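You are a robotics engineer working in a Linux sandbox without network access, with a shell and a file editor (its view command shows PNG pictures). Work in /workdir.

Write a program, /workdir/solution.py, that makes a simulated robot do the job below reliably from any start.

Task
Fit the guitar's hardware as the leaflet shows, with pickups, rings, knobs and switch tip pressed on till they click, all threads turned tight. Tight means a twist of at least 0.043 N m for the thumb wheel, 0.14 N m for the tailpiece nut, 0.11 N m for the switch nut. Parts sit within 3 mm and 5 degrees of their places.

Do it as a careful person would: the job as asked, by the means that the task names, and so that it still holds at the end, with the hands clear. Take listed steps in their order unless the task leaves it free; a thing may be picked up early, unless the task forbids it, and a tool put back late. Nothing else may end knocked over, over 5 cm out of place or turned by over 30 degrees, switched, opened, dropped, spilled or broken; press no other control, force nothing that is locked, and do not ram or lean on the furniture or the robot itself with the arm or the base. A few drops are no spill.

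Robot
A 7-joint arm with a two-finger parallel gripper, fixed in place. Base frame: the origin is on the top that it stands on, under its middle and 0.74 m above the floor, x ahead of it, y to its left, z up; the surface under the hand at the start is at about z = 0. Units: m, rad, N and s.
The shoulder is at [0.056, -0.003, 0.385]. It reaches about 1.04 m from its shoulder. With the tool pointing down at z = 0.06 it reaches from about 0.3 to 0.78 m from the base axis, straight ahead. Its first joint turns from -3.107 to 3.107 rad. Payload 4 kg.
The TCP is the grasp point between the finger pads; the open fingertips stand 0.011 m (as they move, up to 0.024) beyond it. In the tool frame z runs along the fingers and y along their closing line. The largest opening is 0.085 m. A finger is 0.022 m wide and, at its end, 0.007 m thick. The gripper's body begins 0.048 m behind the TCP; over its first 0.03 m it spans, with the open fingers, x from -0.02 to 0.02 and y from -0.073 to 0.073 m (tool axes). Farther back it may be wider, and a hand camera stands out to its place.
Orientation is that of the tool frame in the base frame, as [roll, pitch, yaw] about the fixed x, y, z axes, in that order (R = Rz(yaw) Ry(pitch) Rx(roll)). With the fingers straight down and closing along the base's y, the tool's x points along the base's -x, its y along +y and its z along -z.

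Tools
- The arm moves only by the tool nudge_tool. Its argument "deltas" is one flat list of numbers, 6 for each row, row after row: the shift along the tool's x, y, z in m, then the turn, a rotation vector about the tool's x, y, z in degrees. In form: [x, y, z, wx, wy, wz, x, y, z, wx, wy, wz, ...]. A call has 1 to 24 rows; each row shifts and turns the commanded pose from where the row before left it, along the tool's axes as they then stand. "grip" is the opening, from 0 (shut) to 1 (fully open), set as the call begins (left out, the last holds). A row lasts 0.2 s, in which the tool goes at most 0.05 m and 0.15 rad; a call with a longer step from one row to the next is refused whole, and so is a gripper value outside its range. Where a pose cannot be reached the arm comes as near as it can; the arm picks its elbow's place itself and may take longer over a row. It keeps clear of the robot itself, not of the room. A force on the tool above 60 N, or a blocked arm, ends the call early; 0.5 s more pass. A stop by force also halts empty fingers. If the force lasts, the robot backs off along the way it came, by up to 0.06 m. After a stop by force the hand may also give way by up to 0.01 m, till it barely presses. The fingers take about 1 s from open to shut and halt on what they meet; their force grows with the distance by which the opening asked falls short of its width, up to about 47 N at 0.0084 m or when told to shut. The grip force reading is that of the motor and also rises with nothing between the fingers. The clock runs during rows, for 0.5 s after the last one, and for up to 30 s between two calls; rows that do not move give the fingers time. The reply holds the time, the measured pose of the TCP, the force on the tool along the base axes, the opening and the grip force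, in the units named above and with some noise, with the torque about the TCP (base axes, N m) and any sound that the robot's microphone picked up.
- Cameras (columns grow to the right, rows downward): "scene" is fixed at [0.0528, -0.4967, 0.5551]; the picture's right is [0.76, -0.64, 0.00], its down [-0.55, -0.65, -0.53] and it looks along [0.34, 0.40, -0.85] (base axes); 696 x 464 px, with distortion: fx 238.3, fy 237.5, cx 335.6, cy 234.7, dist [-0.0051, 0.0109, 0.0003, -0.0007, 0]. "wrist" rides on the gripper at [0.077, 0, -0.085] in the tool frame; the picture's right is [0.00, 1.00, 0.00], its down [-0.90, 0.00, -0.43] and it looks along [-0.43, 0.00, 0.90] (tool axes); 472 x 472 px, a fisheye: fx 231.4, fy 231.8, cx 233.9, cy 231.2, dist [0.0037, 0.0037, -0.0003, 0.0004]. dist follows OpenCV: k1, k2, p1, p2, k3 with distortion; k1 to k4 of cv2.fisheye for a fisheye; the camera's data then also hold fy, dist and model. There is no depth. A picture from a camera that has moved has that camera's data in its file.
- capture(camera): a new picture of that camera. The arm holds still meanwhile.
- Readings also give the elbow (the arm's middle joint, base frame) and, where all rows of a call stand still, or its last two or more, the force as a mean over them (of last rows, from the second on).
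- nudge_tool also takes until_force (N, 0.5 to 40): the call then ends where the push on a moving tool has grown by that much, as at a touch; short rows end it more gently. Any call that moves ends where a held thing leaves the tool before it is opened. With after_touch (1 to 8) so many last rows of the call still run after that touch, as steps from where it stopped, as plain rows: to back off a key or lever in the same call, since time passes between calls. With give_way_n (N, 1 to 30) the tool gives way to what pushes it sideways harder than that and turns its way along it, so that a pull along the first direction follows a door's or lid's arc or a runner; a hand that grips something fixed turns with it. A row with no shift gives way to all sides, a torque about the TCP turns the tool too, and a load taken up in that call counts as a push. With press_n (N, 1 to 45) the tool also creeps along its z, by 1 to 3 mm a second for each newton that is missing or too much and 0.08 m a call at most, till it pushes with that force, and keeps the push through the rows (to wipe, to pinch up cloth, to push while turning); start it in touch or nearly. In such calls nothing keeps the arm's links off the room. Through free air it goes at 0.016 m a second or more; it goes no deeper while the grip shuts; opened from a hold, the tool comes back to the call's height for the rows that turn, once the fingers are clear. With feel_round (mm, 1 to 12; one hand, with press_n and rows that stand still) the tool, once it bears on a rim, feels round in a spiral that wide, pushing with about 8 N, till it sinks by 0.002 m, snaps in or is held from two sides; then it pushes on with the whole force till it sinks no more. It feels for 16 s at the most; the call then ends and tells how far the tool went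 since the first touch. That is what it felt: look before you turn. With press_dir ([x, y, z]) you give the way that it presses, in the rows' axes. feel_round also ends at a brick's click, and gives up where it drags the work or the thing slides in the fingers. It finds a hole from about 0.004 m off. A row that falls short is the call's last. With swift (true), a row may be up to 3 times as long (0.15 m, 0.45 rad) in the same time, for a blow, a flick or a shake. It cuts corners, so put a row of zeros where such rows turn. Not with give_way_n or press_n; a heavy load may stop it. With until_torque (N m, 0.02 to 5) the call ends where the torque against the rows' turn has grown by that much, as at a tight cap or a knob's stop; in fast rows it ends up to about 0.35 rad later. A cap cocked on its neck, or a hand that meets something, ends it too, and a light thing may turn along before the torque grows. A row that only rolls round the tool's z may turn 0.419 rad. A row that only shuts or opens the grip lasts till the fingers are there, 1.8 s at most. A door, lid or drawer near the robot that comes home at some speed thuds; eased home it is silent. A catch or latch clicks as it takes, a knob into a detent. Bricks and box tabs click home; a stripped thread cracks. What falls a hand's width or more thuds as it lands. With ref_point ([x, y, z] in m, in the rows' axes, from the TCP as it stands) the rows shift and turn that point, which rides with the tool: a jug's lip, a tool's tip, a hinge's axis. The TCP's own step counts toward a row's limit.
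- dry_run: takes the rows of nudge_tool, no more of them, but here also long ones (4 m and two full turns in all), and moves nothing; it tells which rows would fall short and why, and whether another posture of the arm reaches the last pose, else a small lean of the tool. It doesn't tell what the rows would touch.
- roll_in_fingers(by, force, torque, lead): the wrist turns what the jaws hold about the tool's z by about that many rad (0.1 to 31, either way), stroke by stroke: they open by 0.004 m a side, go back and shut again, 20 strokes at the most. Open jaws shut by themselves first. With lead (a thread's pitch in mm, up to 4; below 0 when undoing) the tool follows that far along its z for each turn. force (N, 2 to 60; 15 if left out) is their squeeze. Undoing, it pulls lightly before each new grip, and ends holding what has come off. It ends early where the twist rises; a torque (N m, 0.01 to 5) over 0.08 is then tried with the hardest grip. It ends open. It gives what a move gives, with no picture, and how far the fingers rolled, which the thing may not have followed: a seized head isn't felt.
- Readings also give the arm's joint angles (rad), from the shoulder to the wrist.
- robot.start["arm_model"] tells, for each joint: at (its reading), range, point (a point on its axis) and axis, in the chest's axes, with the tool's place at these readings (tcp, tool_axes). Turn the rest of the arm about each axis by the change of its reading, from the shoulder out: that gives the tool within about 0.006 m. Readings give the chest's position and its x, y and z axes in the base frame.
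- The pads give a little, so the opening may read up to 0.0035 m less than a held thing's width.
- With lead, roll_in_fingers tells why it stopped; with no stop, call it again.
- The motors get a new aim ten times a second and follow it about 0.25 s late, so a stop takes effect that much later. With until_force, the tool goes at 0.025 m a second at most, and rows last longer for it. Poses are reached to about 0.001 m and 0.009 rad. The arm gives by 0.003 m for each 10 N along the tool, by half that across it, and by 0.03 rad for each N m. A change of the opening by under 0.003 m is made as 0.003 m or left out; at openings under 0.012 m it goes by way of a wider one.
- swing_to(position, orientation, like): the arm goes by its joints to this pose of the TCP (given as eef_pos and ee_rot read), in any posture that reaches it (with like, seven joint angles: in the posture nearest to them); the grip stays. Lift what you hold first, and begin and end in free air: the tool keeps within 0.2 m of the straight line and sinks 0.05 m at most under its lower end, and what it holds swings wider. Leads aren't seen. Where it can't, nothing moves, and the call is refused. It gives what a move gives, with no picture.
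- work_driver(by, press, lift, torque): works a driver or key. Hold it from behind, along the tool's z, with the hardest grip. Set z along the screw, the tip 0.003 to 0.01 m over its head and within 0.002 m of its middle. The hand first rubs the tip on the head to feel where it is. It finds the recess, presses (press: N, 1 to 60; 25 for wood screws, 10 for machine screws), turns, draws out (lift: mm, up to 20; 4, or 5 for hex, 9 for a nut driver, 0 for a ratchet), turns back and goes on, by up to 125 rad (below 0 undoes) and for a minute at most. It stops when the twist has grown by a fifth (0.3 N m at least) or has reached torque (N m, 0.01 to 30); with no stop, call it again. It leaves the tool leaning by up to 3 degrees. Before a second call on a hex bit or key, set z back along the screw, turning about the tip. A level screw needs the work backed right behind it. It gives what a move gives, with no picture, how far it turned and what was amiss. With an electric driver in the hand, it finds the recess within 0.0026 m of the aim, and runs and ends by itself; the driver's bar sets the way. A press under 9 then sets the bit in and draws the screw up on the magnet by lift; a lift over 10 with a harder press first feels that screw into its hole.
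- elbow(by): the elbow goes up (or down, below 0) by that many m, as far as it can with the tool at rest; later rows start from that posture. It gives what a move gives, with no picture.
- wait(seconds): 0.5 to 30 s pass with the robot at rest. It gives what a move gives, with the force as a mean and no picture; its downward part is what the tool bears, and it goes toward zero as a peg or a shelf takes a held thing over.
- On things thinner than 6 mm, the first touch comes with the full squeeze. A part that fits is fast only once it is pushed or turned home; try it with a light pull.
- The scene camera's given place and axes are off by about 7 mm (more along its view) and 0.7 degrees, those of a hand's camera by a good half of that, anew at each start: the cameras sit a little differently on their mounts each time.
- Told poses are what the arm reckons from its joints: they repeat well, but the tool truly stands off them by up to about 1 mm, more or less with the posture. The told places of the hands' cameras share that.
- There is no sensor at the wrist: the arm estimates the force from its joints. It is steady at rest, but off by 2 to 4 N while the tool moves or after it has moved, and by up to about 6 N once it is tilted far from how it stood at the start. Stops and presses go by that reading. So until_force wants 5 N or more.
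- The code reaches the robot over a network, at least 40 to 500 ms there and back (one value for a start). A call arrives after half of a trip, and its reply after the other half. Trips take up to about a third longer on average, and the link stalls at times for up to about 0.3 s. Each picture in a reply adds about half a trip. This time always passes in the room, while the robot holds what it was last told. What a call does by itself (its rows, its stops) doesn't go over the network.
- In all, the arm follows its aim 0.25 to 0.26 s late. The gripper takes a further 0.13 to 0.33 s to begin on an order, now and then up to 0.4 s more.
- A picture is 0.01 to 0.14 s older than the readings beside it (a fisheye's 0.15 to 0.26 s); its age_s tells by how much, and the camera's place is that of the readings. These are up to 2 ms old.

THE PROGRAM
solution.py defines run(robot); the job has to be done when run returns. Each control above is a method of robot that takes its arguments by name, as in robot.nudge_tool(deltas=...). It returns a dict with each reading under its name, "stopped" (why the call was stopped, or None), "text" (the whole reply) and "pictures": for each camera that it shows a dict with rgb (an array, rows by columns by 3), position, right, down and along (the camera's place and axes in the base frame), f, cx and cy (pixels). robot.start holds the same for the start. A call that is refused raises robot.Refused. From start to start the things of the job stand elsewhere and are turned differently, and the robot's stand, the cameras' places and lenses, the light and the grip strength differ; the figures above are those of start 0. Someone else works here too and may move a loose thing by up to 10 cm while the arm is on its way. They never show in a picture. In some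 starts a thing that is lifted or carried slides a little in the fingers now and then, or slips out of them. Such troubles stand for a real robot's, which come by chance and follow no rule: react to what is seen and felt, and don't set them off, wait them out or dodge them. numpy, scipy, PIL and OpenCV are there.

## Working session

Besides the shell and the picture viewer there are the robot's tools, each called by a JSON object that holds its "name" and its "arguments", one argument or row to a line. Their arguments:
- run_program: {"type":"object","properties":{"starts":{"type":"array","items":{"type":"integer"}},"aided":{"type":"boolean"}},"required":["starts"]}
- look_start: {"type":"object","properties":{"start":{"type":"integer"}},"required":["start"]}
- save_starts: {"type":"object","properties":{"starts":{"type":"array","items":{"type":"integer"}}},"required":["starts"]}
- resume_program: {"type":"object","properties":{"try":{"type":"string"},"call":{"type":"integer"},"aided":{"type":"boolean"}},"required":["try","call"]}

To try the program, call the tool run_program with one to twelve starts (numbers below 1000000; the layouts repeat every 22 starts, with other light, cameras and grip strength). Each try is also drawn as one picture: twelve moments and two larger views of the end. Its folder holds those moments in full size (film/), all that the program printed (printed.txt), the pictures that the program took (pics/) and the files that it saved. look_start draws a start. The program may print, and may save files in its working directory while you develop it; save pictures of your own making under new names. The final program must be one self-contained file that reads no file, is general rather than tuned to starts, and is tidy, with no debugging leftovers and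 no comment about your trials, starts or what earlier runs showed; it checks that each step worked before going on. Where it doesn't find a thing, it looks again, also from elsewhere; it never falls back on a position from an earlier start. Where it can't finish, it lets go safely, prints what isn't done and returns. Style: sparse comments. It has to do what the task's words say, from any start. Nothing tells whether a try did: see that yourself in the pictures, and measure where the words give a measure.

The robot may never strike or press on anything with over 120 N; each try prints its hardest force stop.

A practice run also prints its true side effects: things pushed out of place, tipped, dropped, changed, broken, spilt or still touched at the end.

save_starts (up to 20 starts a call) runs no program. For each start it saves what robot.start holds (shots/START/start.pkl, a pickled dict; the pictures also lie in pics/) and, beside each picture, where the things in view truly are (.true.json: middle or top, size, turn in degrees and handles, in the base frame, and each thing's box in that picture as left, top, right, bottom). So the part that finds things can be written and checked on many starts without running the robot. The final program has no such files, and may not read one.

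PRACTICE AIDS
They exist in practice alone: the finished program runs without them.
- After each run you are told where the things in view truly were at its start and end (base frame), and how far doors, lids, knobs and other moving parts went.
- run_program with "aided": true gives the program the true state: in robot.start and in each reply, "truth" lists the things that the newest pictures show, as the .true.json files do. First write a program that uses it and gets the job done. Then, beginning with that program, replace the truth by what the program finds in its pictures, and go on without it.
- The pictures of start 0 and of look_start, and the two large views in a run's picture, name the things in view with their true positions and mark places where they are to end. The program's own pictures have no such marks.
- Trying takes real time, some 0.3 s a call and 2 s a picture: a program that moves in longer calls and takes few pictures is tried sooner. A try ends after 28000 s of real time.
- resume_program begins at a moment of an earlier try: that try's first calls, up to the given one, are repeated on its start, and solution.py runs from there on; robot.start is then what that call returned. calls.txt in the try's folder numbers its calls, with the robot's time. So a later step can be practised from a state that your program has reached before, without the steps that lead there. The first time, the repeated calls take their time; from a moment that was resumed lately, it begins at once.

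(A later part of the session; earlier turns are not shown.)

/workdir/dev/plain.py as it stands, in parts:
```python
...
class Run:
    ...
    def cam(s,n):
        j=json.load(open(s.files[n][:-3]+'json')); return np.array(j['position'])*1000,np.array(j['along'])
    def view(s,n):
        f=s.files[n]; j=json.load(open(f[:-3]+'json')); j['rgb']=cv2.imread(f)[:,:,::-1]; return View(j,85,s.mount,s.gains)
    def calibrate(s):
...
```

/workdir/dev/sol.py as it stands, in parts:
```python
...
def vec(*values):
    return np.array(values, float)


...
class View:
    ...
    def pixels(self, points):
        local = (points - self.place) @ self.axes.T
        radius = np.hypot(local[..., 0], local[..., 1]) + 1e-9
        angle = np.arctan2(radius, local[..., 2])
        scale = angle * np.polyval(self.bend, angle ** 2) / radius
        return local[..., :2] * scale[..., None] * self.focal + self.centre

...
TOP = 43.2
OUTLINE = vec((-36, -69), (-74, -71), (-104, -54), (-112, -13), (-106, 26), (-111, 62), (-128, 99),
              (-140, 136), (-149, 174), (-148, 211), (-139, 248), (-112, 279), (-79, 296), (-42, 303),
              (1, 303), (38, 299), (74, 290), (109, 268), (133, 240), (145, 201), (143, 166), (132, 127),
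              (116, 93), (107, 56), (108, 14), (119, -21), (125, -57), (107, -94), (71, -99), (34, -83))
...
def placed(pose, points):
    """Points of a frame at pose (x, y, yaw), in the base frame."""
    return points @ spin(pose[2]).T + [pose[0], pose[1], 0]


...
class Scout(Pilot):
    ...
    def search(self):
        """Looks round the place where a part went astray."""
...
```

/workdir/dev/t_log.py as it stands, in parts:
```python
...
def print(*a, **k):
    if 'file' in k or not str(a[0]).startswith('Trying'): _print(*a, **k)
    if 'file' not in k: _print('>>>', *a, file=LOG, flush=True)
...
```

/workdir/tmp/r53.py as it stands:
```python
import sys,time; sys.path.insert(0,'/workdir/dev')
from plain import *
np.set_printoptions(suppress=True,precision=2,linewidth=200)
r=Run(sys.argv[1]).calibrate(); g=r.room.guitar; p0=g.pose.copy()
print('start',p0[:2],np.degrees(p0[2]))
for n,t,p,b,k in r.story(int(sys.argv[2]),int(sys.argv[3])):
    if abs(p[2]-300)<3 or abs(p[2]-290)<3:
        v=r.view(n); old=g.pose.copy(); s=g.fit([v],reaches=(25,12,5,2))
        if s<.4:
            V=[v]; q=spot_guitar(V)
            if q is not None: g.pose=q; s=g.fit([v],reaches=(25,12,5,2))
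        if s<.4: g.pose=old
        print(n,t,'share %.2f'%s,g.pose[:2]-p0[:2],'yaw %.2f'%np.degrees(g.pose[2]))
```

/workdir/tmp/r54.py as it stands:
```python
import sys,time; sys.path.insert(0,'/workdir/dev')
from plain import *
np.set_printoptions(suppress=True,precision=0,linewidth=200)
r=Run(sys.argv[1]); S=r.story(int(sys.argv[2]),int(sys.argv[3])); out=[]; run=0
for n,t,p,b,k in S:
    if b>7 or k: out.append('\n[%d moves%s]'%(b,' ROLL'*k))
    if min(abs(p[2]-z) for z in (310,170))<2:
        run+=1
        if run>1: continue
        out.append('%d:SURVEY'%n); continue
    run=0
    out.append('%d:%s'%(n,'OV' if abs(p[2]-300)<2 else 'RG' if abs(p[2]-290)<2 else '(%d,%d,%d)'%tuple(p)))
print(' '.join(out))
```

{"name": "run_program", "arguments": {
  "starts": [120,121,122,123,124,125,126,127,128,129]
}}

```text
start 120: the program ran to its end; ended at 4361 s after 1842 calls; force stops 0; side effects: none; picture: runs/051_start120/film.png
truly, at the start (base frame, m): guitar bridge middle [0.485, -0.421, 0.006], turned 11.0 degrees; guitar tailpiece middle [0.505, -0.27, 0.006], turned -16.0 degrees; switch plate middle [0.168, -0.335, 0.018], turned 90.0 degrees; guitar pickup middle [0.273, 0.411, 0.013], turned 133.0 degrees; pickup ring middle [0.403, -0.27, 0.004], turned -2.0 degrees; guitar pickup middle [0.401, 0.329, 0.013], turned 102.0 degrees; pickup ring middle [0.357, -0.412, 0.004], turned 7.0 degrees; thumb wheel middle [0.155, -0.249, 0.011], turned -94.0 degrees; tailpiece nut middle [0.083, -0.258, 0.007], turned 12.0 degrees; thumb wheel middle [0.168, -0.285, 0.019], turned -90.0 degrees; tailpiece nut middle [0.038, -0.456, 0.007], turned -17.0 degrees; volume knob middle [0.498, -0.147, 0.008], turned -134.0 degrees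; tone knob middle [0.267, -0.349, 0.008], turned -60.0 degrees; tone knob middle [0.11, -0.433, 0.008], turned -94.0 degrees; switch nut middle [0.168, -0.385, 0.02], turned -90.0 degrees; switch tip middle [0.005, -0.524, 0.006], turned 122.0 degrees
truly, at the end (base frame, m): guitar bridge middle [0.305, 0.068, 0.059], turned 88.0 degrees; guitar tailpiece middle [0.307, 0.122, 0.049], turned 88.0 degrees; switch plate middle [0.38, -0.131, 0.045], turned 148.0 degrees; guitar pickup middle [0.304, 0.015, 0.042], turned 88.0 degrees; pickup ring middle [0.301, -0.081, 0.047], turned 89.0 degrees; guitar pickup middle [0.301, -0.081, 0.042], turned 88.0 degrees; pickup ring middle [0.304, 0.015, 0.047], turned 88.0 degrees; tailpiece nut middle [0.347, 0.12, 0.062], turned 126.0 degrees; tailpiece nut middle [0.265, 0.122, 0.061], turned 89.0 degrees; volume knob middle [0.215, 0.003, 0.053], turned -61.0 degrees; volume knob middle [0.197, 0.06, 0.053], turned 7.0 degrees; tone knob middle [0.192, 0.118, 0.053], turned 28.0 degrees; tone knob middle [0.216, 0.173, 0.053], turned 40.0 degrees; switch nut middle [0.38, -0.131, 0.051], turned -42.0 degrees; switch tip middle [0.38, -0.131, 0.071], turned -109.0 degrees; electric guitar middle [0.295, -0.23, 0.037], turned -92.0 degrees
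All the hardware is fitted.

start 121: the program ran to its end; ended at 4663 s after 2203 calls; force stops 0; side effects: none; picture: runs/051_start121/film.png
truly, at the start (base frame, m): guitar bridge middle [0.486, -0.222, 0.006], turned -19.0 degrees; guitar tailpiece middle [0.479, -0.423, 0.006], turned 2.0 degrees; switch plate middle [0.168, -0.335, 0.018], turned 90.0 degrees; guitar pickup middle [0.386, 0.34, 0.013], turned -176.0 degrees; pickup ring middle [0.403, -0.27, 0.004], turned -2.0 degrees; guitar pickup middle [0.295, 0.394, 0.013], turned 120.0 degrees; pickup ring middle [0.321, -0.422, 0.004], turned -24.0 degrees; thumb wheel middle [0.166, -0.251, 0.011], turned -93.0 degrees; tailpiece nut middle [0.057, -0.255, 0.007], turned -160.0 degrees; thumb wheel middle [0.168, -0.285, 0.019], turned -90.0 degrees; volume knob middle [0.233, -0.235, 0.008], turned -90.0 degrees; volume knob middle [-0.01, -0.478, 0.008], turned 137.0 degrees; tone knob middle [0.082, -0.372, 0.008], turned -142.0 degrees; tone knob middle [0.005, -0.398, 0.008], turned 15.0 degrees; switch nut middle [0.167, -0.384, 0.02], turned -88.0 degrees; switch tip middle [0.493, -0.313, 0.006], turned 178.0 degrees
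truly, at the end (base frame, m): guitar bridge middle [0.3, 0.07, 0.059], turned 88.0 degrees; guitar tailpiece middle [0.303, 0.122, 0.049], turned 89.0 degrees; switch plate middle [0.376, -0.13, 0.045], turned 53.0 degrees; guitar pickup middle [0.3, 0.016, 0.043], turned 89.0 degrees; pickup ring middle [0.297, -0.08, 0.047], turned 88.0 degrees; guitar pickup middle [0.296, -0.079, 0.042], turned 88.0 degrees; pickup ring middle [0.3, 0.016, 0.047], turned 89.0 degrees; tailpiece nut middle [0.344, 0.121, 0.061], turned -79.0 degrees; tailpiece nut middle [0.262, 0.123, 0.061], turned -77.0 degrees; volume knob middle [0.211, 0.005, 0.053], turned 58.0 degrees; volume knob middle [0.193, 0.061, 0.053], turned 149.0 degrees; tone knob middle [0.188, 0.119, 0.053], turned -10.0 degrees; tone knob middle [0.212, 0.175, 0.053], turned 164.0 degrees; switch nut middle [0.376, -0.13, 0.051], turned -40.0 degrees; switch tip middle [0.376, -0.13, 0.071], turned -113.0 degrees; electric guitar middle [0.291, -0.229, 0.037], turned -92.0 degrees
Trying again: the fingers missed the tailpiece nut
Trying again: the black pickup left the fingers
Trying again: the pickup ring left the fingers
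Trying again: the pickup ring is not on its place
Trying again: the gold knob left the fingers
All the hardware is fitted.

start 122: the program ran to its end; ended at 3840 s after 1890 calls; force stops 0; side effects: none; picture: runs/051_start122/film.png
truly, at the start (base frame, m): guitar bridge middle [0.486, -0.218, 0.006], turned 3.0 degrees; guitar tailpiece middle [0.48, -0.359, 0.006], turned 1.0 degrees; switch plate middle [0.168, -0.285, 0.018], turned 90.0 degrees; guitar pickup middle [0.187, 0.359, 0.013], turned 55.0 degrees; pickup ring middle [0.403, -0.22, 0.004], turned -2.0 degrees; guitar pickup middle [0.094, 0.31, 0.013], turned -87.0 degrees; pickup ring middle [0.289, -0.33, 0.004], turned -16.0 degrees; thumb wheel middle [0.168, -0.185, 0.019], turned -90.0 degrees; tailpiece nut middle [-0.003, -0.304, 0.007], turned 45.0 degrees; thumb wheel middle [0.168, -0.235, 0.019], turned -90.0 degrees; tailpiece nut middle [0.047, -0.385, 0.007], turned -153.0 degrees; volume knob middle [0.233, -0.185, 0.008], turned -90.0 degrees; volume knob middle [0.001, -0.405, 0.008], turned -49.0 degrees; tone knob middle [0.318, -0.234, 0.008], turned -103.0 degrees; tone knob middle [-0.008, -0.22, 0.008], turned -158.0 degrees; switch nut middle [0.168, -0.335, 0.02], turned -90.0 degrees
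truly, at the end (base frame, m): guitar bridge middle [0.301, 0.119, 0.059], turned 89.0 degrees; guitar tailpiece middle [0.303, 0.172, 0.049], turned 89.0 degrees; switch plate middle [0.378, -0.08, 0.045], turned 148.0 degrees; guitar pickup middle [0.3, 0.066, 0.042], turned -91.0 degrees; pickup ring middle [0.298, -0.03, 0.047], turned 89.0 degrees; guitar pickup middle [0.298, -0.03, 0.042], turned -91.0 degrees; pickup ring middle [0.3, 0.066, 0.047], turned 89.0 degrees; tailpiece nut middle [0.343, 0.171, 0.061], turned 166.0 degrees; tailpiece nut middle [0.261, 0.173, 0.061], turned -36.0 degrees; volume knob middle [0.212, 0.054, 0.053], turned -77.0 degrees; volume knob middle [0.193, 0.11, 0.053], turned 100.0 degrees; tone knob middle [0.188, 0.168, 0.053], turned -15.0 degrees; tone knob middle [0.211, 0.224, 0.053], turned 6.0 degrees; switch nut middle [0.377, -0.079, 0.051], turned -93.0 degrees; switch tip middle [0.377, -0.079, 0.071], turned -113.0 degrees; electric guitar middle [0.294, -0.179, 0.037], turned -91.0 degrees
Trying again: the switch nut left the fingers
All the hardware is fitted.

start 123: the program ran to its end; ended at 4011 s after 1837 calls; force stops 0; side effects: none; picture: runs/051_start123/film.png
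truly, at the start (base frame, m): guitar bridge middle [0.498, -0.168, 0.006], turned -28.0 degrees; guitar tailpiece middle [0.503, -0.376, 0.006], turned -8.0 degrees; switch plate middle [0.168, -0.335, 0.018], turned 90.0 degrees; guitar pickup middle [0.263, 0.366, 0.013], turned -51.0 degrees; pickup ring middle [0.403, -0.27, 0.004], turned -2.0 degrees; guitar pickup middle [0.374, 0.36, 0.013], turned 30.0 degrees; pickup ring middle [0.359, -0.451, 0.004], turned -12.0 degrees; thumb wheel middle [0.168, -0.235, 0.019], turned -90.0 degrees; tailpiece nut middle [-0.038, -0.283, 0.007], turned 76.0 degrees; thumb wheel middle [0.18, -0.274, 0.011], turned -86.0 degrees; tailpiece nut middle [0.03, -0.397, 0.007], turned 37.0 degrees; volume knob middle [0.233, -0.235, 0.008], turned -90.0 degrees; volume knob middle [0.027, -0.56, 0.008], turned 37.0 degrees; tone knob middle [0.331, -0.304, 0.008], turned -110.0 degrees; tone knob middle [0.116, -0.307, 0.008], turned -101.0 degrees; switch nut middle [0.168, -0.385, 0.02], turned -90.0 degrees
truly, at the end (base frame, m): guitar bridge middle [0.266, 0.072, 0.059], turned -91.0 degrees; guitar tailpiece middle [0.268, 0.124, 0.049], turned 89.0 degrees; switch plate middle [0.344, -0.126, 0.045], turned 134.0 degrees; guitar pickup middle [0.266, 0.019, 0.042], turned -91.0 degrees; pickup ring middle [0.265, -0.077, 0.047], turned 90.0 degrees; guitar pickup middle [0.265, -0.077, 0.042], turned -91.0 degrees; pickup ring middle [0.266, 0.019, 0.047], turned 89.0 degrees; tailpiece nut middle [0.309, 0.124, 0.061], turned -151.0 degrees; volume knob middle [0.178, 0.006, 0.053], turned -62.0 degrees; volume knob middle [0.159, 0.062, 0.053], turned -144.0 degrees; tone knob middle [0.154, 0.12, 0.053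], turned -50.0 degrees; tone knob middle [0.177, 0.176, 0.053], turned -13.0 degrees; switch nut middle [0.344, -0.127, 0.051], turned -56.0 degrees; switch tip middle [0.344, -0.127, 0.071], turned -29.0 degrees; electric guitar middle [0.26, -0.227, 0.037], turned -91.0 degrees
Trying again: the tailpiece nut left the fingers
Trying again: the black pickup left the fingers
All the hardware is fitted.

start 124: the program ran to its end; ended at 3892 s after 1983 calls; force stops 0; side effects: none; picture: runs/051_start124/film.png
truly, at the start (base frame, m): guitar bridge middle [0.491, -0.153, 0.006], turned -18.0 degrees; guitar tailpiece middle [0.468, -0.41, 0.006], turned -1.0 degrees; switch plate middle [0.168, -0.335, 0.018], turned 90.0 degrees; guitar pickup middle [0.097, 0.317, 0.013], turned 134.0 degrees; pickup ring middle [0.403, -0.27, 0.004], turned -2.0 degrees; guitar pickup middle [0.286, 0.416, 0.013], turned 19.0 degrees; pickup ring middle [0.321, -0.316, 0.004], turned 19.0 degrees; thumb wheel middle [0.168, -0.235, 0.019], turned -90.0 degrees; tailpiece nut middle [0.118, -0.47, 0.007], turned -81.0 degrees; thumb wheel middle [0.168, -0.285, 0.019], turned -90.0 degrees; volume knob middle [0.481, -0.319, 0.008], turned -8.0 degrees; volume knob middle [0.117, -0.301, 0.008], turned -154.0 degrees; tone knob middle [0.127, -0.237, 0.008], turned -89.0 degrees; tone knob middle [0.508, -0.482, 0.008], turned 165.0 degrees; switch nut middle [0.168, -0.385, 0.02], turned -90.0 degrees; switch tip middle [0.078, -0.441, 0.006], turned 76.0 degrees
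truly, at the end (base frame, m): guitar bridge middle [0.302, 0.07, 0.059], turned -91.0 degrees; guitar tailpiece middle [0.304, 0.123, 0.049], turned 89.0 degrees; switch plate middle [0.378, -0.129, 0.045], turned 148.0 degrees; guitar pickup middle [0.301, 0.017, 0.042], turned 89.0 degrees; pickup ring middle [0.299, -0.079, 0.047], turned 90.0 degrees; guitar pickup middle [0.299, -0.079, 0.042], turned -90.0 degrees; pickup ring middle [0.301, 0.017, 0.047], turned 89.0 degrees; tailpiece nut middle [0.344, 0.122, 0.061], turned 28.0 degrees; tailpiece nut middle [0.262, 0.124, 0.061], turned 30.0 degrees; volume knob middle [0.194, 0.061, 0.053], turned 80.0 degrees; volume knob middle [0.213, 0.005, 0.053], turned -125.0 degrees; tone knob middle [0.189, 0.119, 0.053], turned -45.0 degrees; tone knob middle [0.212, 0.175, 0.053], turned -31.0 degrees; switch nut middle [0.378, -0.129, 0.051], turned -40.0 degrees; switch tip middle [0.378, -0.129, 0.071], turned -91.0 degrees; electric guitar middle [0.294, -0.228, 0.037], turned -91.0 degrees
Trying again: the silver pickup left the fingers
All the hardware is fitted.

start 125: the program ran to its end; ended at 4340 s after 1796 calls; force stops 0; side effects: none; picture: runs/051_start125/film.png
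truly, at the start (base frame, m): guitar bridge middle [0.481, -0.233, 0.006], turned 1.0 degrees; guitar tailpiece middle [0.493, -0.41, 0.006], turned 15.0 degrees; switch plate middle [0.168, -0.285, 0.018], turned 90.0 degrees; guitar pickup middle [0.207, 0.368, 0.013], turned -88.0 degrees; pickup ring middle [0.403, -0.22, 0.004], turned -2.0 degrees; guitar pickup middle [0.082, 0.456, 0.013], turned -44.0 degrees; pickup ring middle [0.319, -0.36, 0.004], turned 0.0 degrees; thumb wheel middle [0.168, -0.185, 0.019], turned -90.0 degrees; tailpiece nut middle [0.066, -0.353, 0.007], turned 35.0 degrees; thumb wheel middle [0.168, -0.235, 0.019], turned -90.0 degrees; tailpiece nut middle [0.105, -0.466, 0.007], turned -92.0 degrees; volume knob middle [0.49, -0.14, 0.008], turned -154.0 degrees; volume knob middle [0.323, -0.215, 0.008], turned -92.0 degrees; tone knob middle [0.24, -0.224, 0.008], turned -77.0 degrees; tone knob middle [0.007, -0.207, 0.008], turned -176.0 degrees; switch nut middle [0.168, -0.335, 0.02], turned -90.0 degrees
truly, at the end (base frame, m): guitar bridge middle [0.302, 0.119, 0.059], turned 89.0 degrees; guitar tailpiece middle [0.305, 0.173, 0.049], turned 88.0 degrees; switch plate middle [0.377, -0.079, 0.045], turned 148.0 degrees; guitar pickup middle [0.301, 0.066, 0.042], turned -92.0 degrees; pickup ring middle [0.299, -0.03, 0.047], turned 88.0 degrees; guitar pickup middle [0.299, -0.03, 0.042], turned -92.0 degrees; pickup ring middle [0.301, 0.066, 0.047], turned 88.0 degrees; tailpiece nut middle [0.345, 0.171, 0.061], turned 141.0 degrees; tailpiece nut middle [0.263, 0.173, 0.061], turned 28.0 degrees; volume knob middle [0.194, 0.111, 0.053], turned -35.0 degrees; volume knob middle [0.213, 0.054, 0.053],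 turned -47.0 degrees; tone knob middle [0.19, 0.169, 0.053], turned 130.0 degrees; tone knob middle [0.213, 0.224, 0.053], turned -14.0 degrees; switch nut middle [0.378, -0.08, 0.051], turned -41.0 degrees; switch tip middle [0.378, -0.08, 0.071], turned -114.0 degrees; electric guitar middle [0.293, -0.179, 0.037], turned -91.0 degrees
All the hardware is fitted.

start 126: the program ran to its end; ended at 5135 s after 2072 calls; force stops 0; side effects: none; picture: runs/051_start126/film.png
truly, at the start (base frame, m): guitar bridge middle [0.49, -0.204, 0.006], turned -162.0 degrees; guitar tailpiece middle [0.485, -0.386, 0.006], turned 2.0 degrees; switch plate middle [0.168, -0.285, 0.018], turned 90.0 degrees; guitar pickup middle [0.379, 0.45, 0.013], turned 90.0 degrees; pickup ring middle [0.403, -0.22, 0.004], turned -2.0 degrees; guitar pickup middle [0.294, 0.37, 0.013], turned 48.0 degrees; pickup ring middle [0.322, -0.278, 0.004], turned -10.0 degrees; thumb wheel middle [0.168, -0.185, 0.019], turned -90.0 degrees; tailpiece nut middle [0.028, -0.426, 0.007], turned -54.0 degrees; thumb wheel middle [0.168, -0.235, 0.019], turned -90.0 degrees; volume knob middle [0.483, -0.094, 0.008], turned 127.0 degrees; volume knob middle [0.252, -0.265, 0.008], turned -98.0 degrees; tone knob middle [-0.004, -0.376, 0.008], turned 74.0 degrees; tone knob middle [0.105, -0.229, 0.008], turned -170.0 degrees; switch nut middle [0.168, -0.335, 0.02], turned -90.0 degrees; switch tip middle [0.108, -0.413, 0.006], turned -118.0 degrees
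truly, at the end (base frame, m): guitar bridge middle [0.297, 0.125, 0.059], turned -91.0 degrees; guitar tailpiece middle [0.298, 0.177, 0.049], turned 89.0 degrees; switch plate middle [0.375, -0.074, 0.045], turned 149.0 degrees; guitar pickup middle [0.297, 0.071, 0.042], turned 89.0 degrees; pickup ring middle [0.296, -0.025, 0.047], turned 89.0 degrees; guitar pickup middle [0.296, -0.025, 0.042], turned -90.0 degrees; pickup ring middle [0.297, 0.071, 0.047], turned 89.0 degrees; tailpiece nut middle [0.339, 0.177, 0.062], turned -30.0 degrees; tailpiece nut middle [0.257, 0.178, 0.062], turned 21.0 degrees; volume knob middle [0.209, 0.058, 0.053], turned -158.0 degrees; volume knob middle [0.19, 0.115, 0.053], turned -10.0 degrees; tone knob middle [0.207, 0.228, 0.053], turned -121.0 degrees; tone knob middle [0.184, 0.173, 0.053], turned -36.0 degrees; switch nut middle [0.376, -0.074, 0.051], turned -42.0 degrees; switch tip middle [0.376, -0.074, 0.071], turned -107.0 degrees; electric guitar middle [0.293, -0.174, 0.037], turned -91.0 degrees
Trying again: the tailpiece nut left the fingers
All the hardware is fitted.

start 127: the program ran to its end; ended at 3980 s after 2012 calls; force stops 0; side effects: none; picture: runs/051_start127/film.png
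truly, at the start (base frame, m): guitar bridge middle [0.489, -0.209, 0.006], turned 19.0 degrees; guitar tailpiece middle [0.482, -0.349, 0.006], turned -2.0 degrees; switch plate middle [0.168, -0.235, 0.018], turned 90.0 degrees; guitar pickup middle [0.034, 0.323, 0.013], turned 16.0 degrees; pickup ring middle [0.403, -0.17, 0.004], turned -2.0 degrees; guitar pickup middle [0.161, 0.432, 0.013], turned 58.0 degrees; pickup ring middle [0.37, -0.327, 0.004], turned 11.0 degrees; thumb wheel middle [0.173, -0.15, 0.011], turned -86.0 degrees; tailpiece nut middle [0.11, -0.22, 0.007], turned -19.0 degrees; thumb wheel middle [0.168, -0.185, 0.019], turned -90.0 degrees; tailpiece nut middle [0.113, -0.345, 0.007], turned 170.0 degrees; volume knob middle [0.233, -0.135, 0.008], turned -90.0 degrees; volume knob middle [0.086, -0.454, 0.008], turned -57.0 degrees; tone knob middle [0.065, -0.321, 0.008], turned -64.0 degrees; switch nut middle [0.168, -0.285, 0.02], turned -90.0 degrees
truly, at the end (base frame, m): guitar bridge middle [0.296, 0.17, 0.059], turned 89.0 degrees; guitar tailpiece middle [0.297, 0.222, 0.049], turned 88.0 degrees; switch plate middle [0.372, -0.03, 0.045], turned 151.0 degrees; guitar pickup middle [0.295, 0.116, 0.042], turned -91.0 degrees; pickup ring middle [0.293, 0.021, 0.047], turned 89.0 degrees; guitar pickup middle [0.293, 0.021, 0.042], turned 89.0 degrees; pickup ring middle [0.295, 0.116, 0.047], turned 89.0 degrees; tailpiece nut middle [0.338, 0.222, 0.061], turned 32.0 degrees; tailpiece nut middle [0.256, 0.223, 0.061], turned -84.0 degrees; volume knob middle [0.207, 0.104, 0.053], turned 58.0 degrees; volume knob middle [0.188, 0.161, 0.053], turned 76.0 degrees; tone knob middle [0.183, 0.219, 0.053], turned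 -2.0 degrees; tone knob middle [0.206, 0.275, 0.053], turned 85.0 degrees; switch nut middle [0.372, -0.029, 0.051], turned -26.0 degrees; switch tip middle [0.372, -0.029, 0.071], turned -16.0 degrees; electric guitar middle [0.287, -0.129, 0.037], turned -91.0 degrees
Trying again: the fingers missed the tailpiece
Trying again: the pickup ring is not home
All the hardware is fitted.

start 128: the program ran to its end; ended at 4085 s after 2048 calls; force stops 0; side effects: none; picture: runs/051_start128/film.png
truly, at the start (base frame, m): guitar bridge middle [0.493, -0.182, 0.006], turned -144.0 degrees; guitar tailpiece middle [0.488, -0.324, 0.006], turned 171.0 degrees; switch plate middle [0.168, -0.235, 0.018], turned 90.0 degrees; guitar pickup middle [0.248, 0.45, 0.013], turned 29.0 degrees; pickup ring middle [0.403, -0.17, 0.004], turned -2.0 degrees; guitar pickup middle [0.374, 0.427, 0.013], turned -147.0 degrees; pickup ring middle [0.299, -0.355, 0.004], turned -4.0 degrees; thumb wheel middle [0.18, -0.137, 0.016], turned -95.0 degrees; tailpiece nut middle [0.043, -0.267, 0.007], turned -109.0 degrees; thumb wheel middle [0.154, -0.192, 0.011], turned -90.0 degrees; tailpiece nut middle [0.014, -0.444, 0.007], turned 15.0 degrees; volume knob middle [0.233, -0.135, 0.008], turned -90.0 degrees; volume knob middle [0.04, -0.4, 0.008], turned -145.0 degrees; tone knob middle [0.089, -0.208, 0.008], turned -65.0 degrees; switch nut middle [0.168, -0.285, 0.02], turned -90.0 degrees; switch tip middle [0.123, -0.284, 0.006], turned 23.0 degrees
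truly, at the end (base frame, m): guitar bridge middle [0.289, 0.173, 0.059], turned -91.0 degrees; guitar tailpiece middle [0.291, 0.226, 0.049], turned -91.0 degrees; switch plate middle [0.364, -0.026, 0.045], turned 148.0 degrees; guitar pickup middle [0.288, 0.12, 0.042], turned -91.0 degrees; pickup ring middle [0.286, 0.024, 0.047], turned 89.0 degrees; guitar pickup middle [0.286, 0.024, 0.042], turned 89.0 degrees; pickup ring middle [0.288, 0.12, 0.047], turned 89.0 degrees; tailpiece nut middle [0.332, 0.225, 0.062], turned 16.0 degrees; tailpiece nut middle [0.25, 0.227, 0.061], turned 134.0 degrees; volume knob middle [0.2, 0.108, 0.053], turned 75.0 degrees; volume knob middle [0.181, 0.164, 0.053], turned 4.0 degrees; tone knob middle [0.176, 0.222, 0.053], turned -8.0 degrees; tone knob middle [0.2, 0.278, 0.053], turned 69.0 degrees; switch nut middle [0.364, -0.026, 0.051], turned -27.0 degrees; switch tip middle [0.364, -0.026, 0.071], turned -87.0 degrees; electric guitar middle [0.28, -0.125, 0.037], turned -91.0 degrees
Trying again: the pickup ring left the fingers
All the hardware is fitted.

start 129: the program ran to its end; ended at 4830 s after 2011 calls; force stops 0; side effects: none; picture: runs/051_start129/film.png
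truly, at the start (base frame, m): guitar bridge middle [0.496, -0.371, 0.006], turned 12.0 degrees; guitar tailpiece middle [0.483, -0.505, 0.006], turned -4.0 degrees; switch plate middle [0.168, -0.435, 0.018], turned 90.0 degrees; guitar pickup middle [0.078, 0.267, 0.013], turned 92.0 degrees; pickup ring middle [0.403, -0.37, 0.004], turned -2.0 degrees; guitar pickup middle [0.307, 0.265, 0.013], turned -98.0 degrees; pickup ring middle [0.308, -0.489, 0.004], turned -7.0 degrees; thumb wheel middle [0.168, -0.335, 0.019], turned -90.0 degrees; tailpiece nut middle [0.03, -0.455, 0.007], turned 81.0 degrees; thumb wheel middle [0.171, -0.371, 0.015], turned -79.0 degrees; tailpiece nut middle [0.013, -0.629, 0.007], turned 64.0 degrees; volume knob middle [0.05, -0.583, 0.008], turned 50.0 degrees; tone knob middle [0.492, -0.207, 0.008], turned 35.0 degrees; tone knob middle [0.217, -0.538, 0.008], turned -74.0 degrees; switch nut middle [0.167, -0.485, 0.02], turned -95.0 degrees; switch tip middle [0.007, -0.495, 0.006], turned 27.0 degrees
truly, at the end (base frame, m): guitar bridge middle [0.303, -0.029, 0.059], turned 89.0 degrees; guitar tailpiece middle [0.305, 0.024, 0.049], turned 89.0 degrees; switch plate middle [0.379, -0.228, 0.045], turned 133.0 degrees; guitar pickup middle [0.302, -0.083, 0.042], turned 89.0 degrees; pickup ring middle [0.3, -0.179, 0.047], turned 89.0 degrees; guitar pickup middle [0.3, -0.179, 0.042], turned -91.0 degrees; pickup ring middle [0.302, -0.083, 0.047], turned 88.0 degrees; thumb wheel middle [0.34, -0.03, 0.05], turned 11.0 degrees; tailpiece nut middle [0.345, 0.022, 0.061], turned 154.0 degrees; tailpiece nut middle [0.263, 0.024, 0.061], turned -145.0 degrees; volume knob middle [0.214, -0.094, 0.053], turned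 108.0 degrees; volume knob middle [0.195, -0.038, 0.053], turned -62.0 degrees; tone knob middle [0.19, 0.02, 0.053], turned 123.0 degrees; tone knob middle [0.214, 0.076, 0.053], turned 89.0 degrees; switch nut middle [0.378, -0.228, 0.051], turned -62.0 degrees; switch tip middle [0.378, -0.228, 0.071], turned 47.0 degrees
All the hardware is fitted.
```

```bash
cd /workdir && cmp solution.py runs/051_start120/solution.py && echo same && ls runs/051_start123/film && python - <<'E'
import cv2,numpy as np
ims=[]
for n in range(120,130):
    im=cv2.imread(f'/workdir/runs/051_start{n}/film.png')[600:,640:]
    im=im[30:370,110:530].copy(); cv2.putText(im,str(n),(3,20),0,.7,(0,255,255),2); ims.append(im)
ims+= [0*ims[0]]*2
cv2.imwrite('/workdir/tmp/a.png',np.vstack([np.hstack(ims[i:i+4]) for i in range(0,12,4)]))
E
```

```text
same
00_0s.png
01_83s.png
02_184s.png
03_394s.png
04_758s.png
05_1044s.png
06_1289s.png
07_1765s.png
08_2410s.png
09_2969s.png
10_3476s.png
11_4011s.png
```

View /workdir/runs/051_start123/film.png

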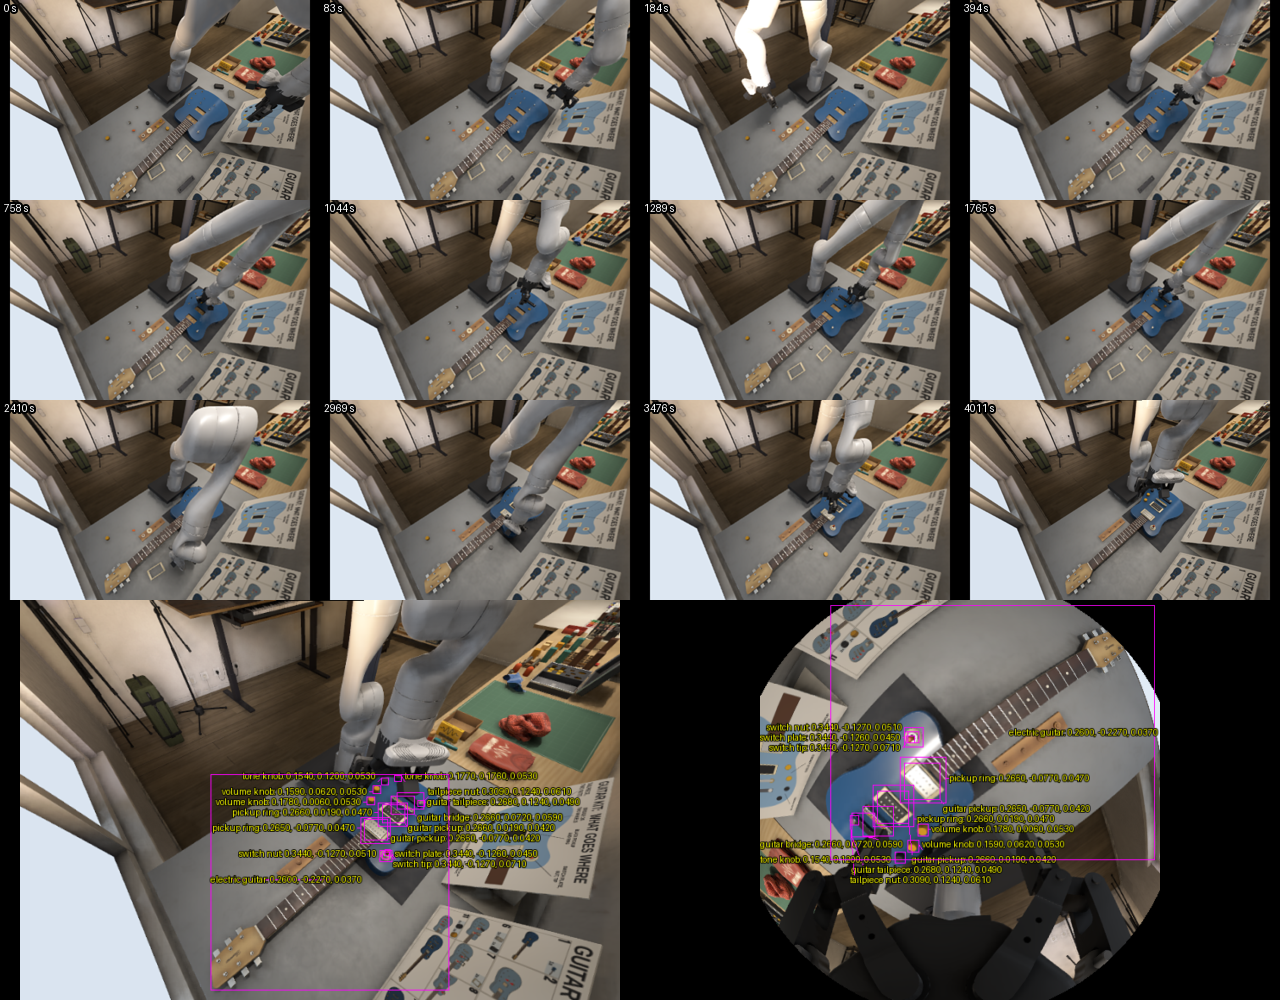

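```bash
cd /workdir && (timeout 400 python tmp/r53.py 051_start123 0 1900 > tmp/o1.txt 2>&1 & python - <<'E'
import sys; sys.path.insert(0,'/workdir/dev')
from plain import *
ims=[]
for n in range(120,130):
    r=Run(f'051_start{n}'); k=[m for m in r.ns if abs(r.cam(m)[0][2]-300)<2][-1]
    im=cv2.imread(r.files[k])[70:360,90:380]; im=cv2.resize(im,None,fx=1.35,fy=1.35,interpolation=cv2.INTER_CUBIC)
    cv2.putText(im,f'{n} call {k}/{r.calls[-1][0]}',(3,20),0,.6,(0,255,255),2); ims.append(im)
ims+=[0*ims[0]]*2
cv2.imwrite('/workdir/tmp/b.png',np.vstack([np.hstack(ims[i:i+4]) for i in range(0,12,4)]))
E
wait); python - <<'E'
import re
last=None
for l in open('/workdir/tmp/o1.txt'):
    m=re.search(r'\[\s*(\S+)\s+(\S+?)\s*\] yaw (\S+)',l)
    if not m: print(l.strip()); continue
    v=list(map(float,m.groups()))
    if last is None or abs(v[0]-last[0])>1.5 or abs(v[1]-last[1])>1.5 or abs(v[2]-last[2])>.3: print(l.strip()); last=v
E
```

```text
start [302.78 -78.69] 0.10035935966048434
13 32.6 share 0.89 [-0.08 -0.13] yaw 0.14
135 271.5 share 0.87 [-5.49  0.11] yaw -1.33
500 1139.2 share 0.95 [-34.33  -1.05] yaw 0.16
536 1221.1 share 0.85 [-38.72  -0.84] yaw -1.32
1500 3353.7 share 0.66 [-83.42   7.5 ] yaw -15.62
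1548 3476.4 share 0.49 [-38.42   1.28] yaw -0.66
```

View /workdir/tmp/b.png

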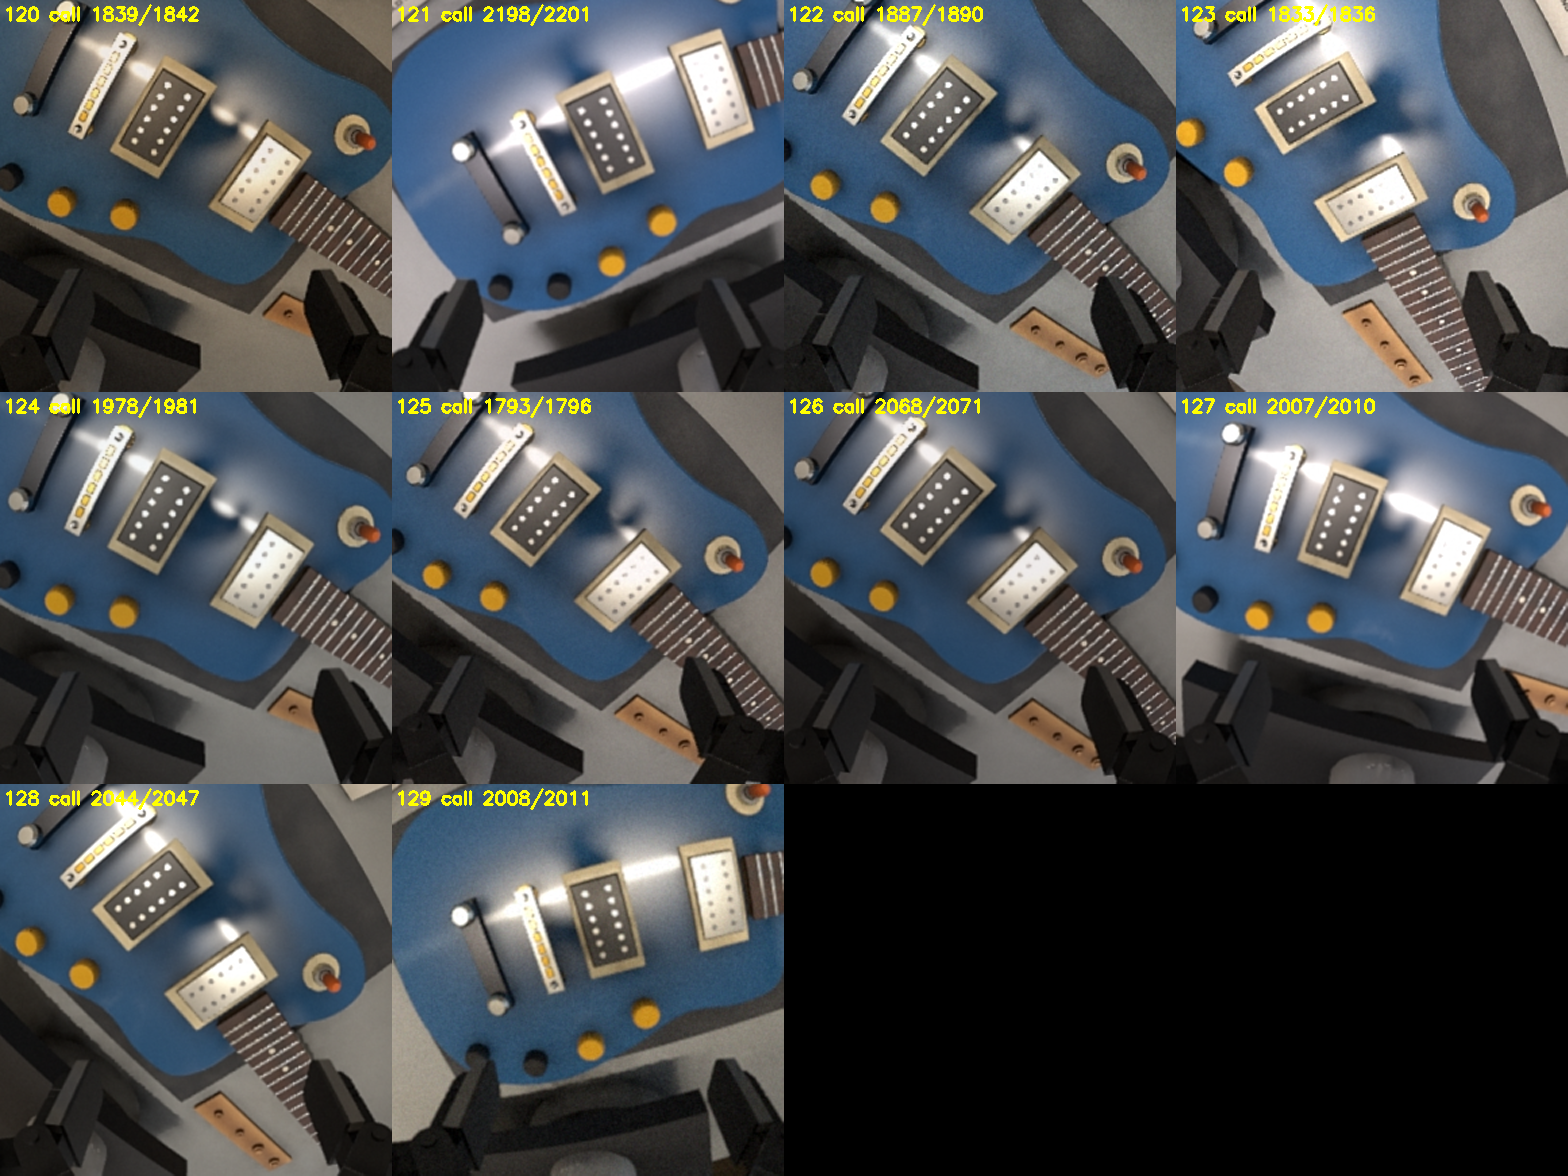

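```bash
cd /workdir && tail -n +1 tmp/o1.txt | awk '$1>380 && $1<545'; python tmp/r54.py 051_start123 380 620; awk '$1>=440 && $1<=500 {printf "%s:%s:%s ", $1,$2,substr($4,1,2)}' runs/051_start123/calls.txt
```

```text
397 949.9 share 0.93 [-5.42  0.16] yaw -1.30
400 952.3 share 0.91 [-5.33  0.14] yaw -1.31
436 1018.1 share 0.91 [-5.44  0.26] yaw -1.31
447 1039.8 share 0.90 [-5.42  0.21] yaw -1.33
451 1044.1 share 0.90 [-5.5   0.26] yaw -1.34
454 1046.6 share 0.91 [-5.49  0.24] yaw -1.34
457 1049.0 share 0.91 [-5.48  0.25] yaw -1.34
500 1139.2 share 0.95 [-34.33  -1.05] yaw 0.16
503 1145.5 share 0.98 [-34.23  -0.89] yaw 0.22
507 1155.8 share 0.97 [-34.56  -0.9 ] yaw 0.13
511 1164.3 share 0.96 [-34.16  -0.87] yaw 0.04
536 1221.1 share 0.85 [-38.72  -0.84] yaw -1.32
539 1226.3 share 0.95 [-38.66  -0.48] yaw -1.34
543 1238.0 share 0.98 [-38.85  -1.03] yaw -1.35

[86 moves ROLL] 397:OV 400:OV 404:SURVEY 
[21 moves] 436:OV 
[10 moves] 447:OV 451:OV 454:OV 457:OV 462:SURVEY 467:(-26,-338,172) 472:(4,-244,172) 
[27 moves] 500:OV 503:RG 507:RG 511:RG 514:(375,56,316) 517:(351,208,316) 520:(264,136,315) 523:(407,83,316) 
[12 moves] 536:RG 539:RG 543:RG
440:1026.4:nu 441:1027.7:nu 442:1031.5:nu 443:1032.8:nu 444:1034.9:nu 445:1038.4:sw 446:1039.6:wa 447:1039.8:ca 448:1041.4:nu 449:1042.7:sw 450:1043.9:wa 451:1044.1:ca 452:1045.1:sw 453:1046.3:wa 454:1046.6:ca 455:1047.6:sw 456:1048.8:wa 457:1049.0:ca 458:1055.0:sw 459:1059.9:sw 460:1062.2:nu 461:1063.3:wa 462:1063.5:ca 463:1064.8:nu 464:1067.1:sw 465:1069.3:nu 466:1070.5:wa 467:1070.7:ca 468:1071.9:nu 469:1075.9:sw 470:1078.4:nu 471:1079.7:wa 472:1079.8:ca 473:1082.0:nu 474:1083.7:nu 475:1088.9:sw 476:1093.4:sw 477:1097.3:nu 478:1098.6:nu 479:1100.5:nu 480:1101.8:nu 481:1103.0:nu 482:1104.3:nu 483:1105.6:nu 484:1106.9:nu 485:1108.4:nu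 486:1110.3:nu 487:1111.9:nu 488:1115.7:sw 489:1119.4:sw 490:1120.6:nu 491:1122.3:nu 492:1123.7:nu 493:1125.1:nu 494:1130.4:nu 495:1131.5:nu 496:1133.2:nu 497:1135.1:nu 498:1137.8:sw 499:1139.0:wa 500:1139.2:ca 
```

```bash
cd /workdir && python - <<'E'
import sys; sys.path.insert(0,'/workdir/dev')
from plain import *
r=Run('051_start123').calibrate(); g=r.room.guitar; p0=g.pose.copy(); ims=[]
for n in (457,462,467,472,500):
    v=r.view(n); im=cv2.imread(r.files[n]).copy()
    for d,c in (((-5.49,.25,np.radians(-1.34)),(0,255,0)),((-34.3,-1,np.radians(.16)),(0,0,255))):
        pose=vec(p0[0]+d[0],p0[1]+d[1],d[2])
        pts=[(s*np.interp(y,(-465,-31),(22,27.5)),y,55) for s in (1,-1) for y in range(-460,-30,20)]+[(x,y,TOP) for x,y in OUTLINE]
        for x,y in v.pixels(placed(pose,vec(*pts))): 
            if 0<x<472 and 0<y<472: cv2.circle(im,(int(x),int(y)),1,c,-1)
    cv2.putText(im,str(n),(3,20),0,.6,(0,255,255),2); ims.append(im[:380])
ims.append(0*ims[0]); cv2.imwrite('/workdir/tmp/a.png',np.vstack([np.hstack(ims[:3]),np.hstack(ims[3:])]))
E
```

```text
(no output)
```

View /workdir/tmp/a.png

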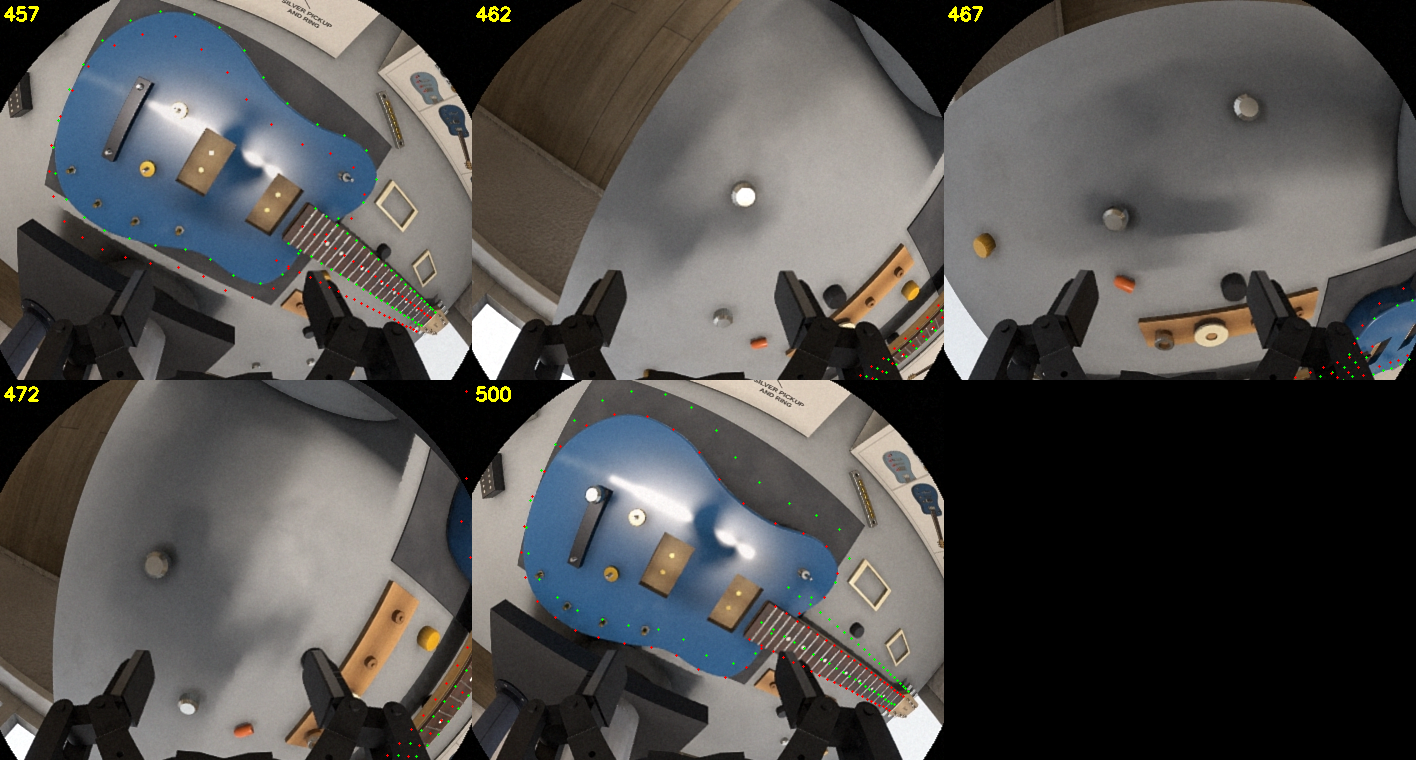

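```bash
cd /workdir && grep -nE "open\(|pickle|truth|imwrite|\.load\(|TODO|debug|trial|start [0-9]|run [0-9]" solution.py; grep -n "#" solution.py | cut -c1-150; head -16 solution.py; grep -n "print(" solution.py; cmp solution.py tmp/solution_051.py
```

```text
333:# The guitar's own frame: origin in the neck cavity, x across the body, y toward the tail.
340:PIVOT = 190.0  # where along the guitar it turns when its neck is pushed
474:PAD = 11.0  # half of a finger's width
475:WIDEST = 75.0  # the most that the fingers take between them
484:    hold: float  # the fingertips' height over its underside
485:    catch: float  # where it stops if it misses its seat
488:    straddle: float = 0.0  # the opening at which the fingertips meet its top
489:    thread: float = 0.0  # rad from rest to home
490:    twist: float = 0.0  # N m, with a margin
492:    two_faced: bool = False  # looks the same upside down
526:# The leaflet's steps, with their places in the guitar's frame.
553:    tumbled: bool = False  # it may lie any way up
667:STAND_UP = (193, 420, 265)  # the leaflet and the plan, each on its sloping stand
851:# How the parts look: hue, lightness range, (inset, height) of their rims, and the marks
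852:# (x, y, width, length) on their tops and undersides.
1116:    # A part that toppled off its edge lies on the face toward which it fell.
1383:# The part of the table round the guitar that is searched, in the table's frame.
1390:    astray = None  # a part that is not where it was thought to be
1391:    fallen = ()  # the kinds of which one may lie anywhere and any way up
1528:REST = -0.022  # the guitar's turn while it is worked on
1665:        # A grip near the body takes it along most, which undoes its drift to one side.
1807:    placed = None  # the part that is thought to lie on the job's place
"""Fits the hardware of an electric guitar. Lengths are in mm, angles in rad."""
import math
from collections import namedtuple
from copy import copy
from dataclasses import dataclass, replace
from functools import cached_property, lru_cache
from itertools import product, takewhile

import cv2
import numpy as np
from scipy import ndimage
from scipy.interpolate import CubicSpline
from scipy.optimize import least_squares
from scipy.spatial.transform import Rotation

PI = math.pi
2014:                print(f"Trying again: {trouble}")
2040:            print(f"Stopped: {trouble}")
2042:    print(f"Not done: {', '.join(missing)}" if missing else "All the hardware is fitted.")
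```

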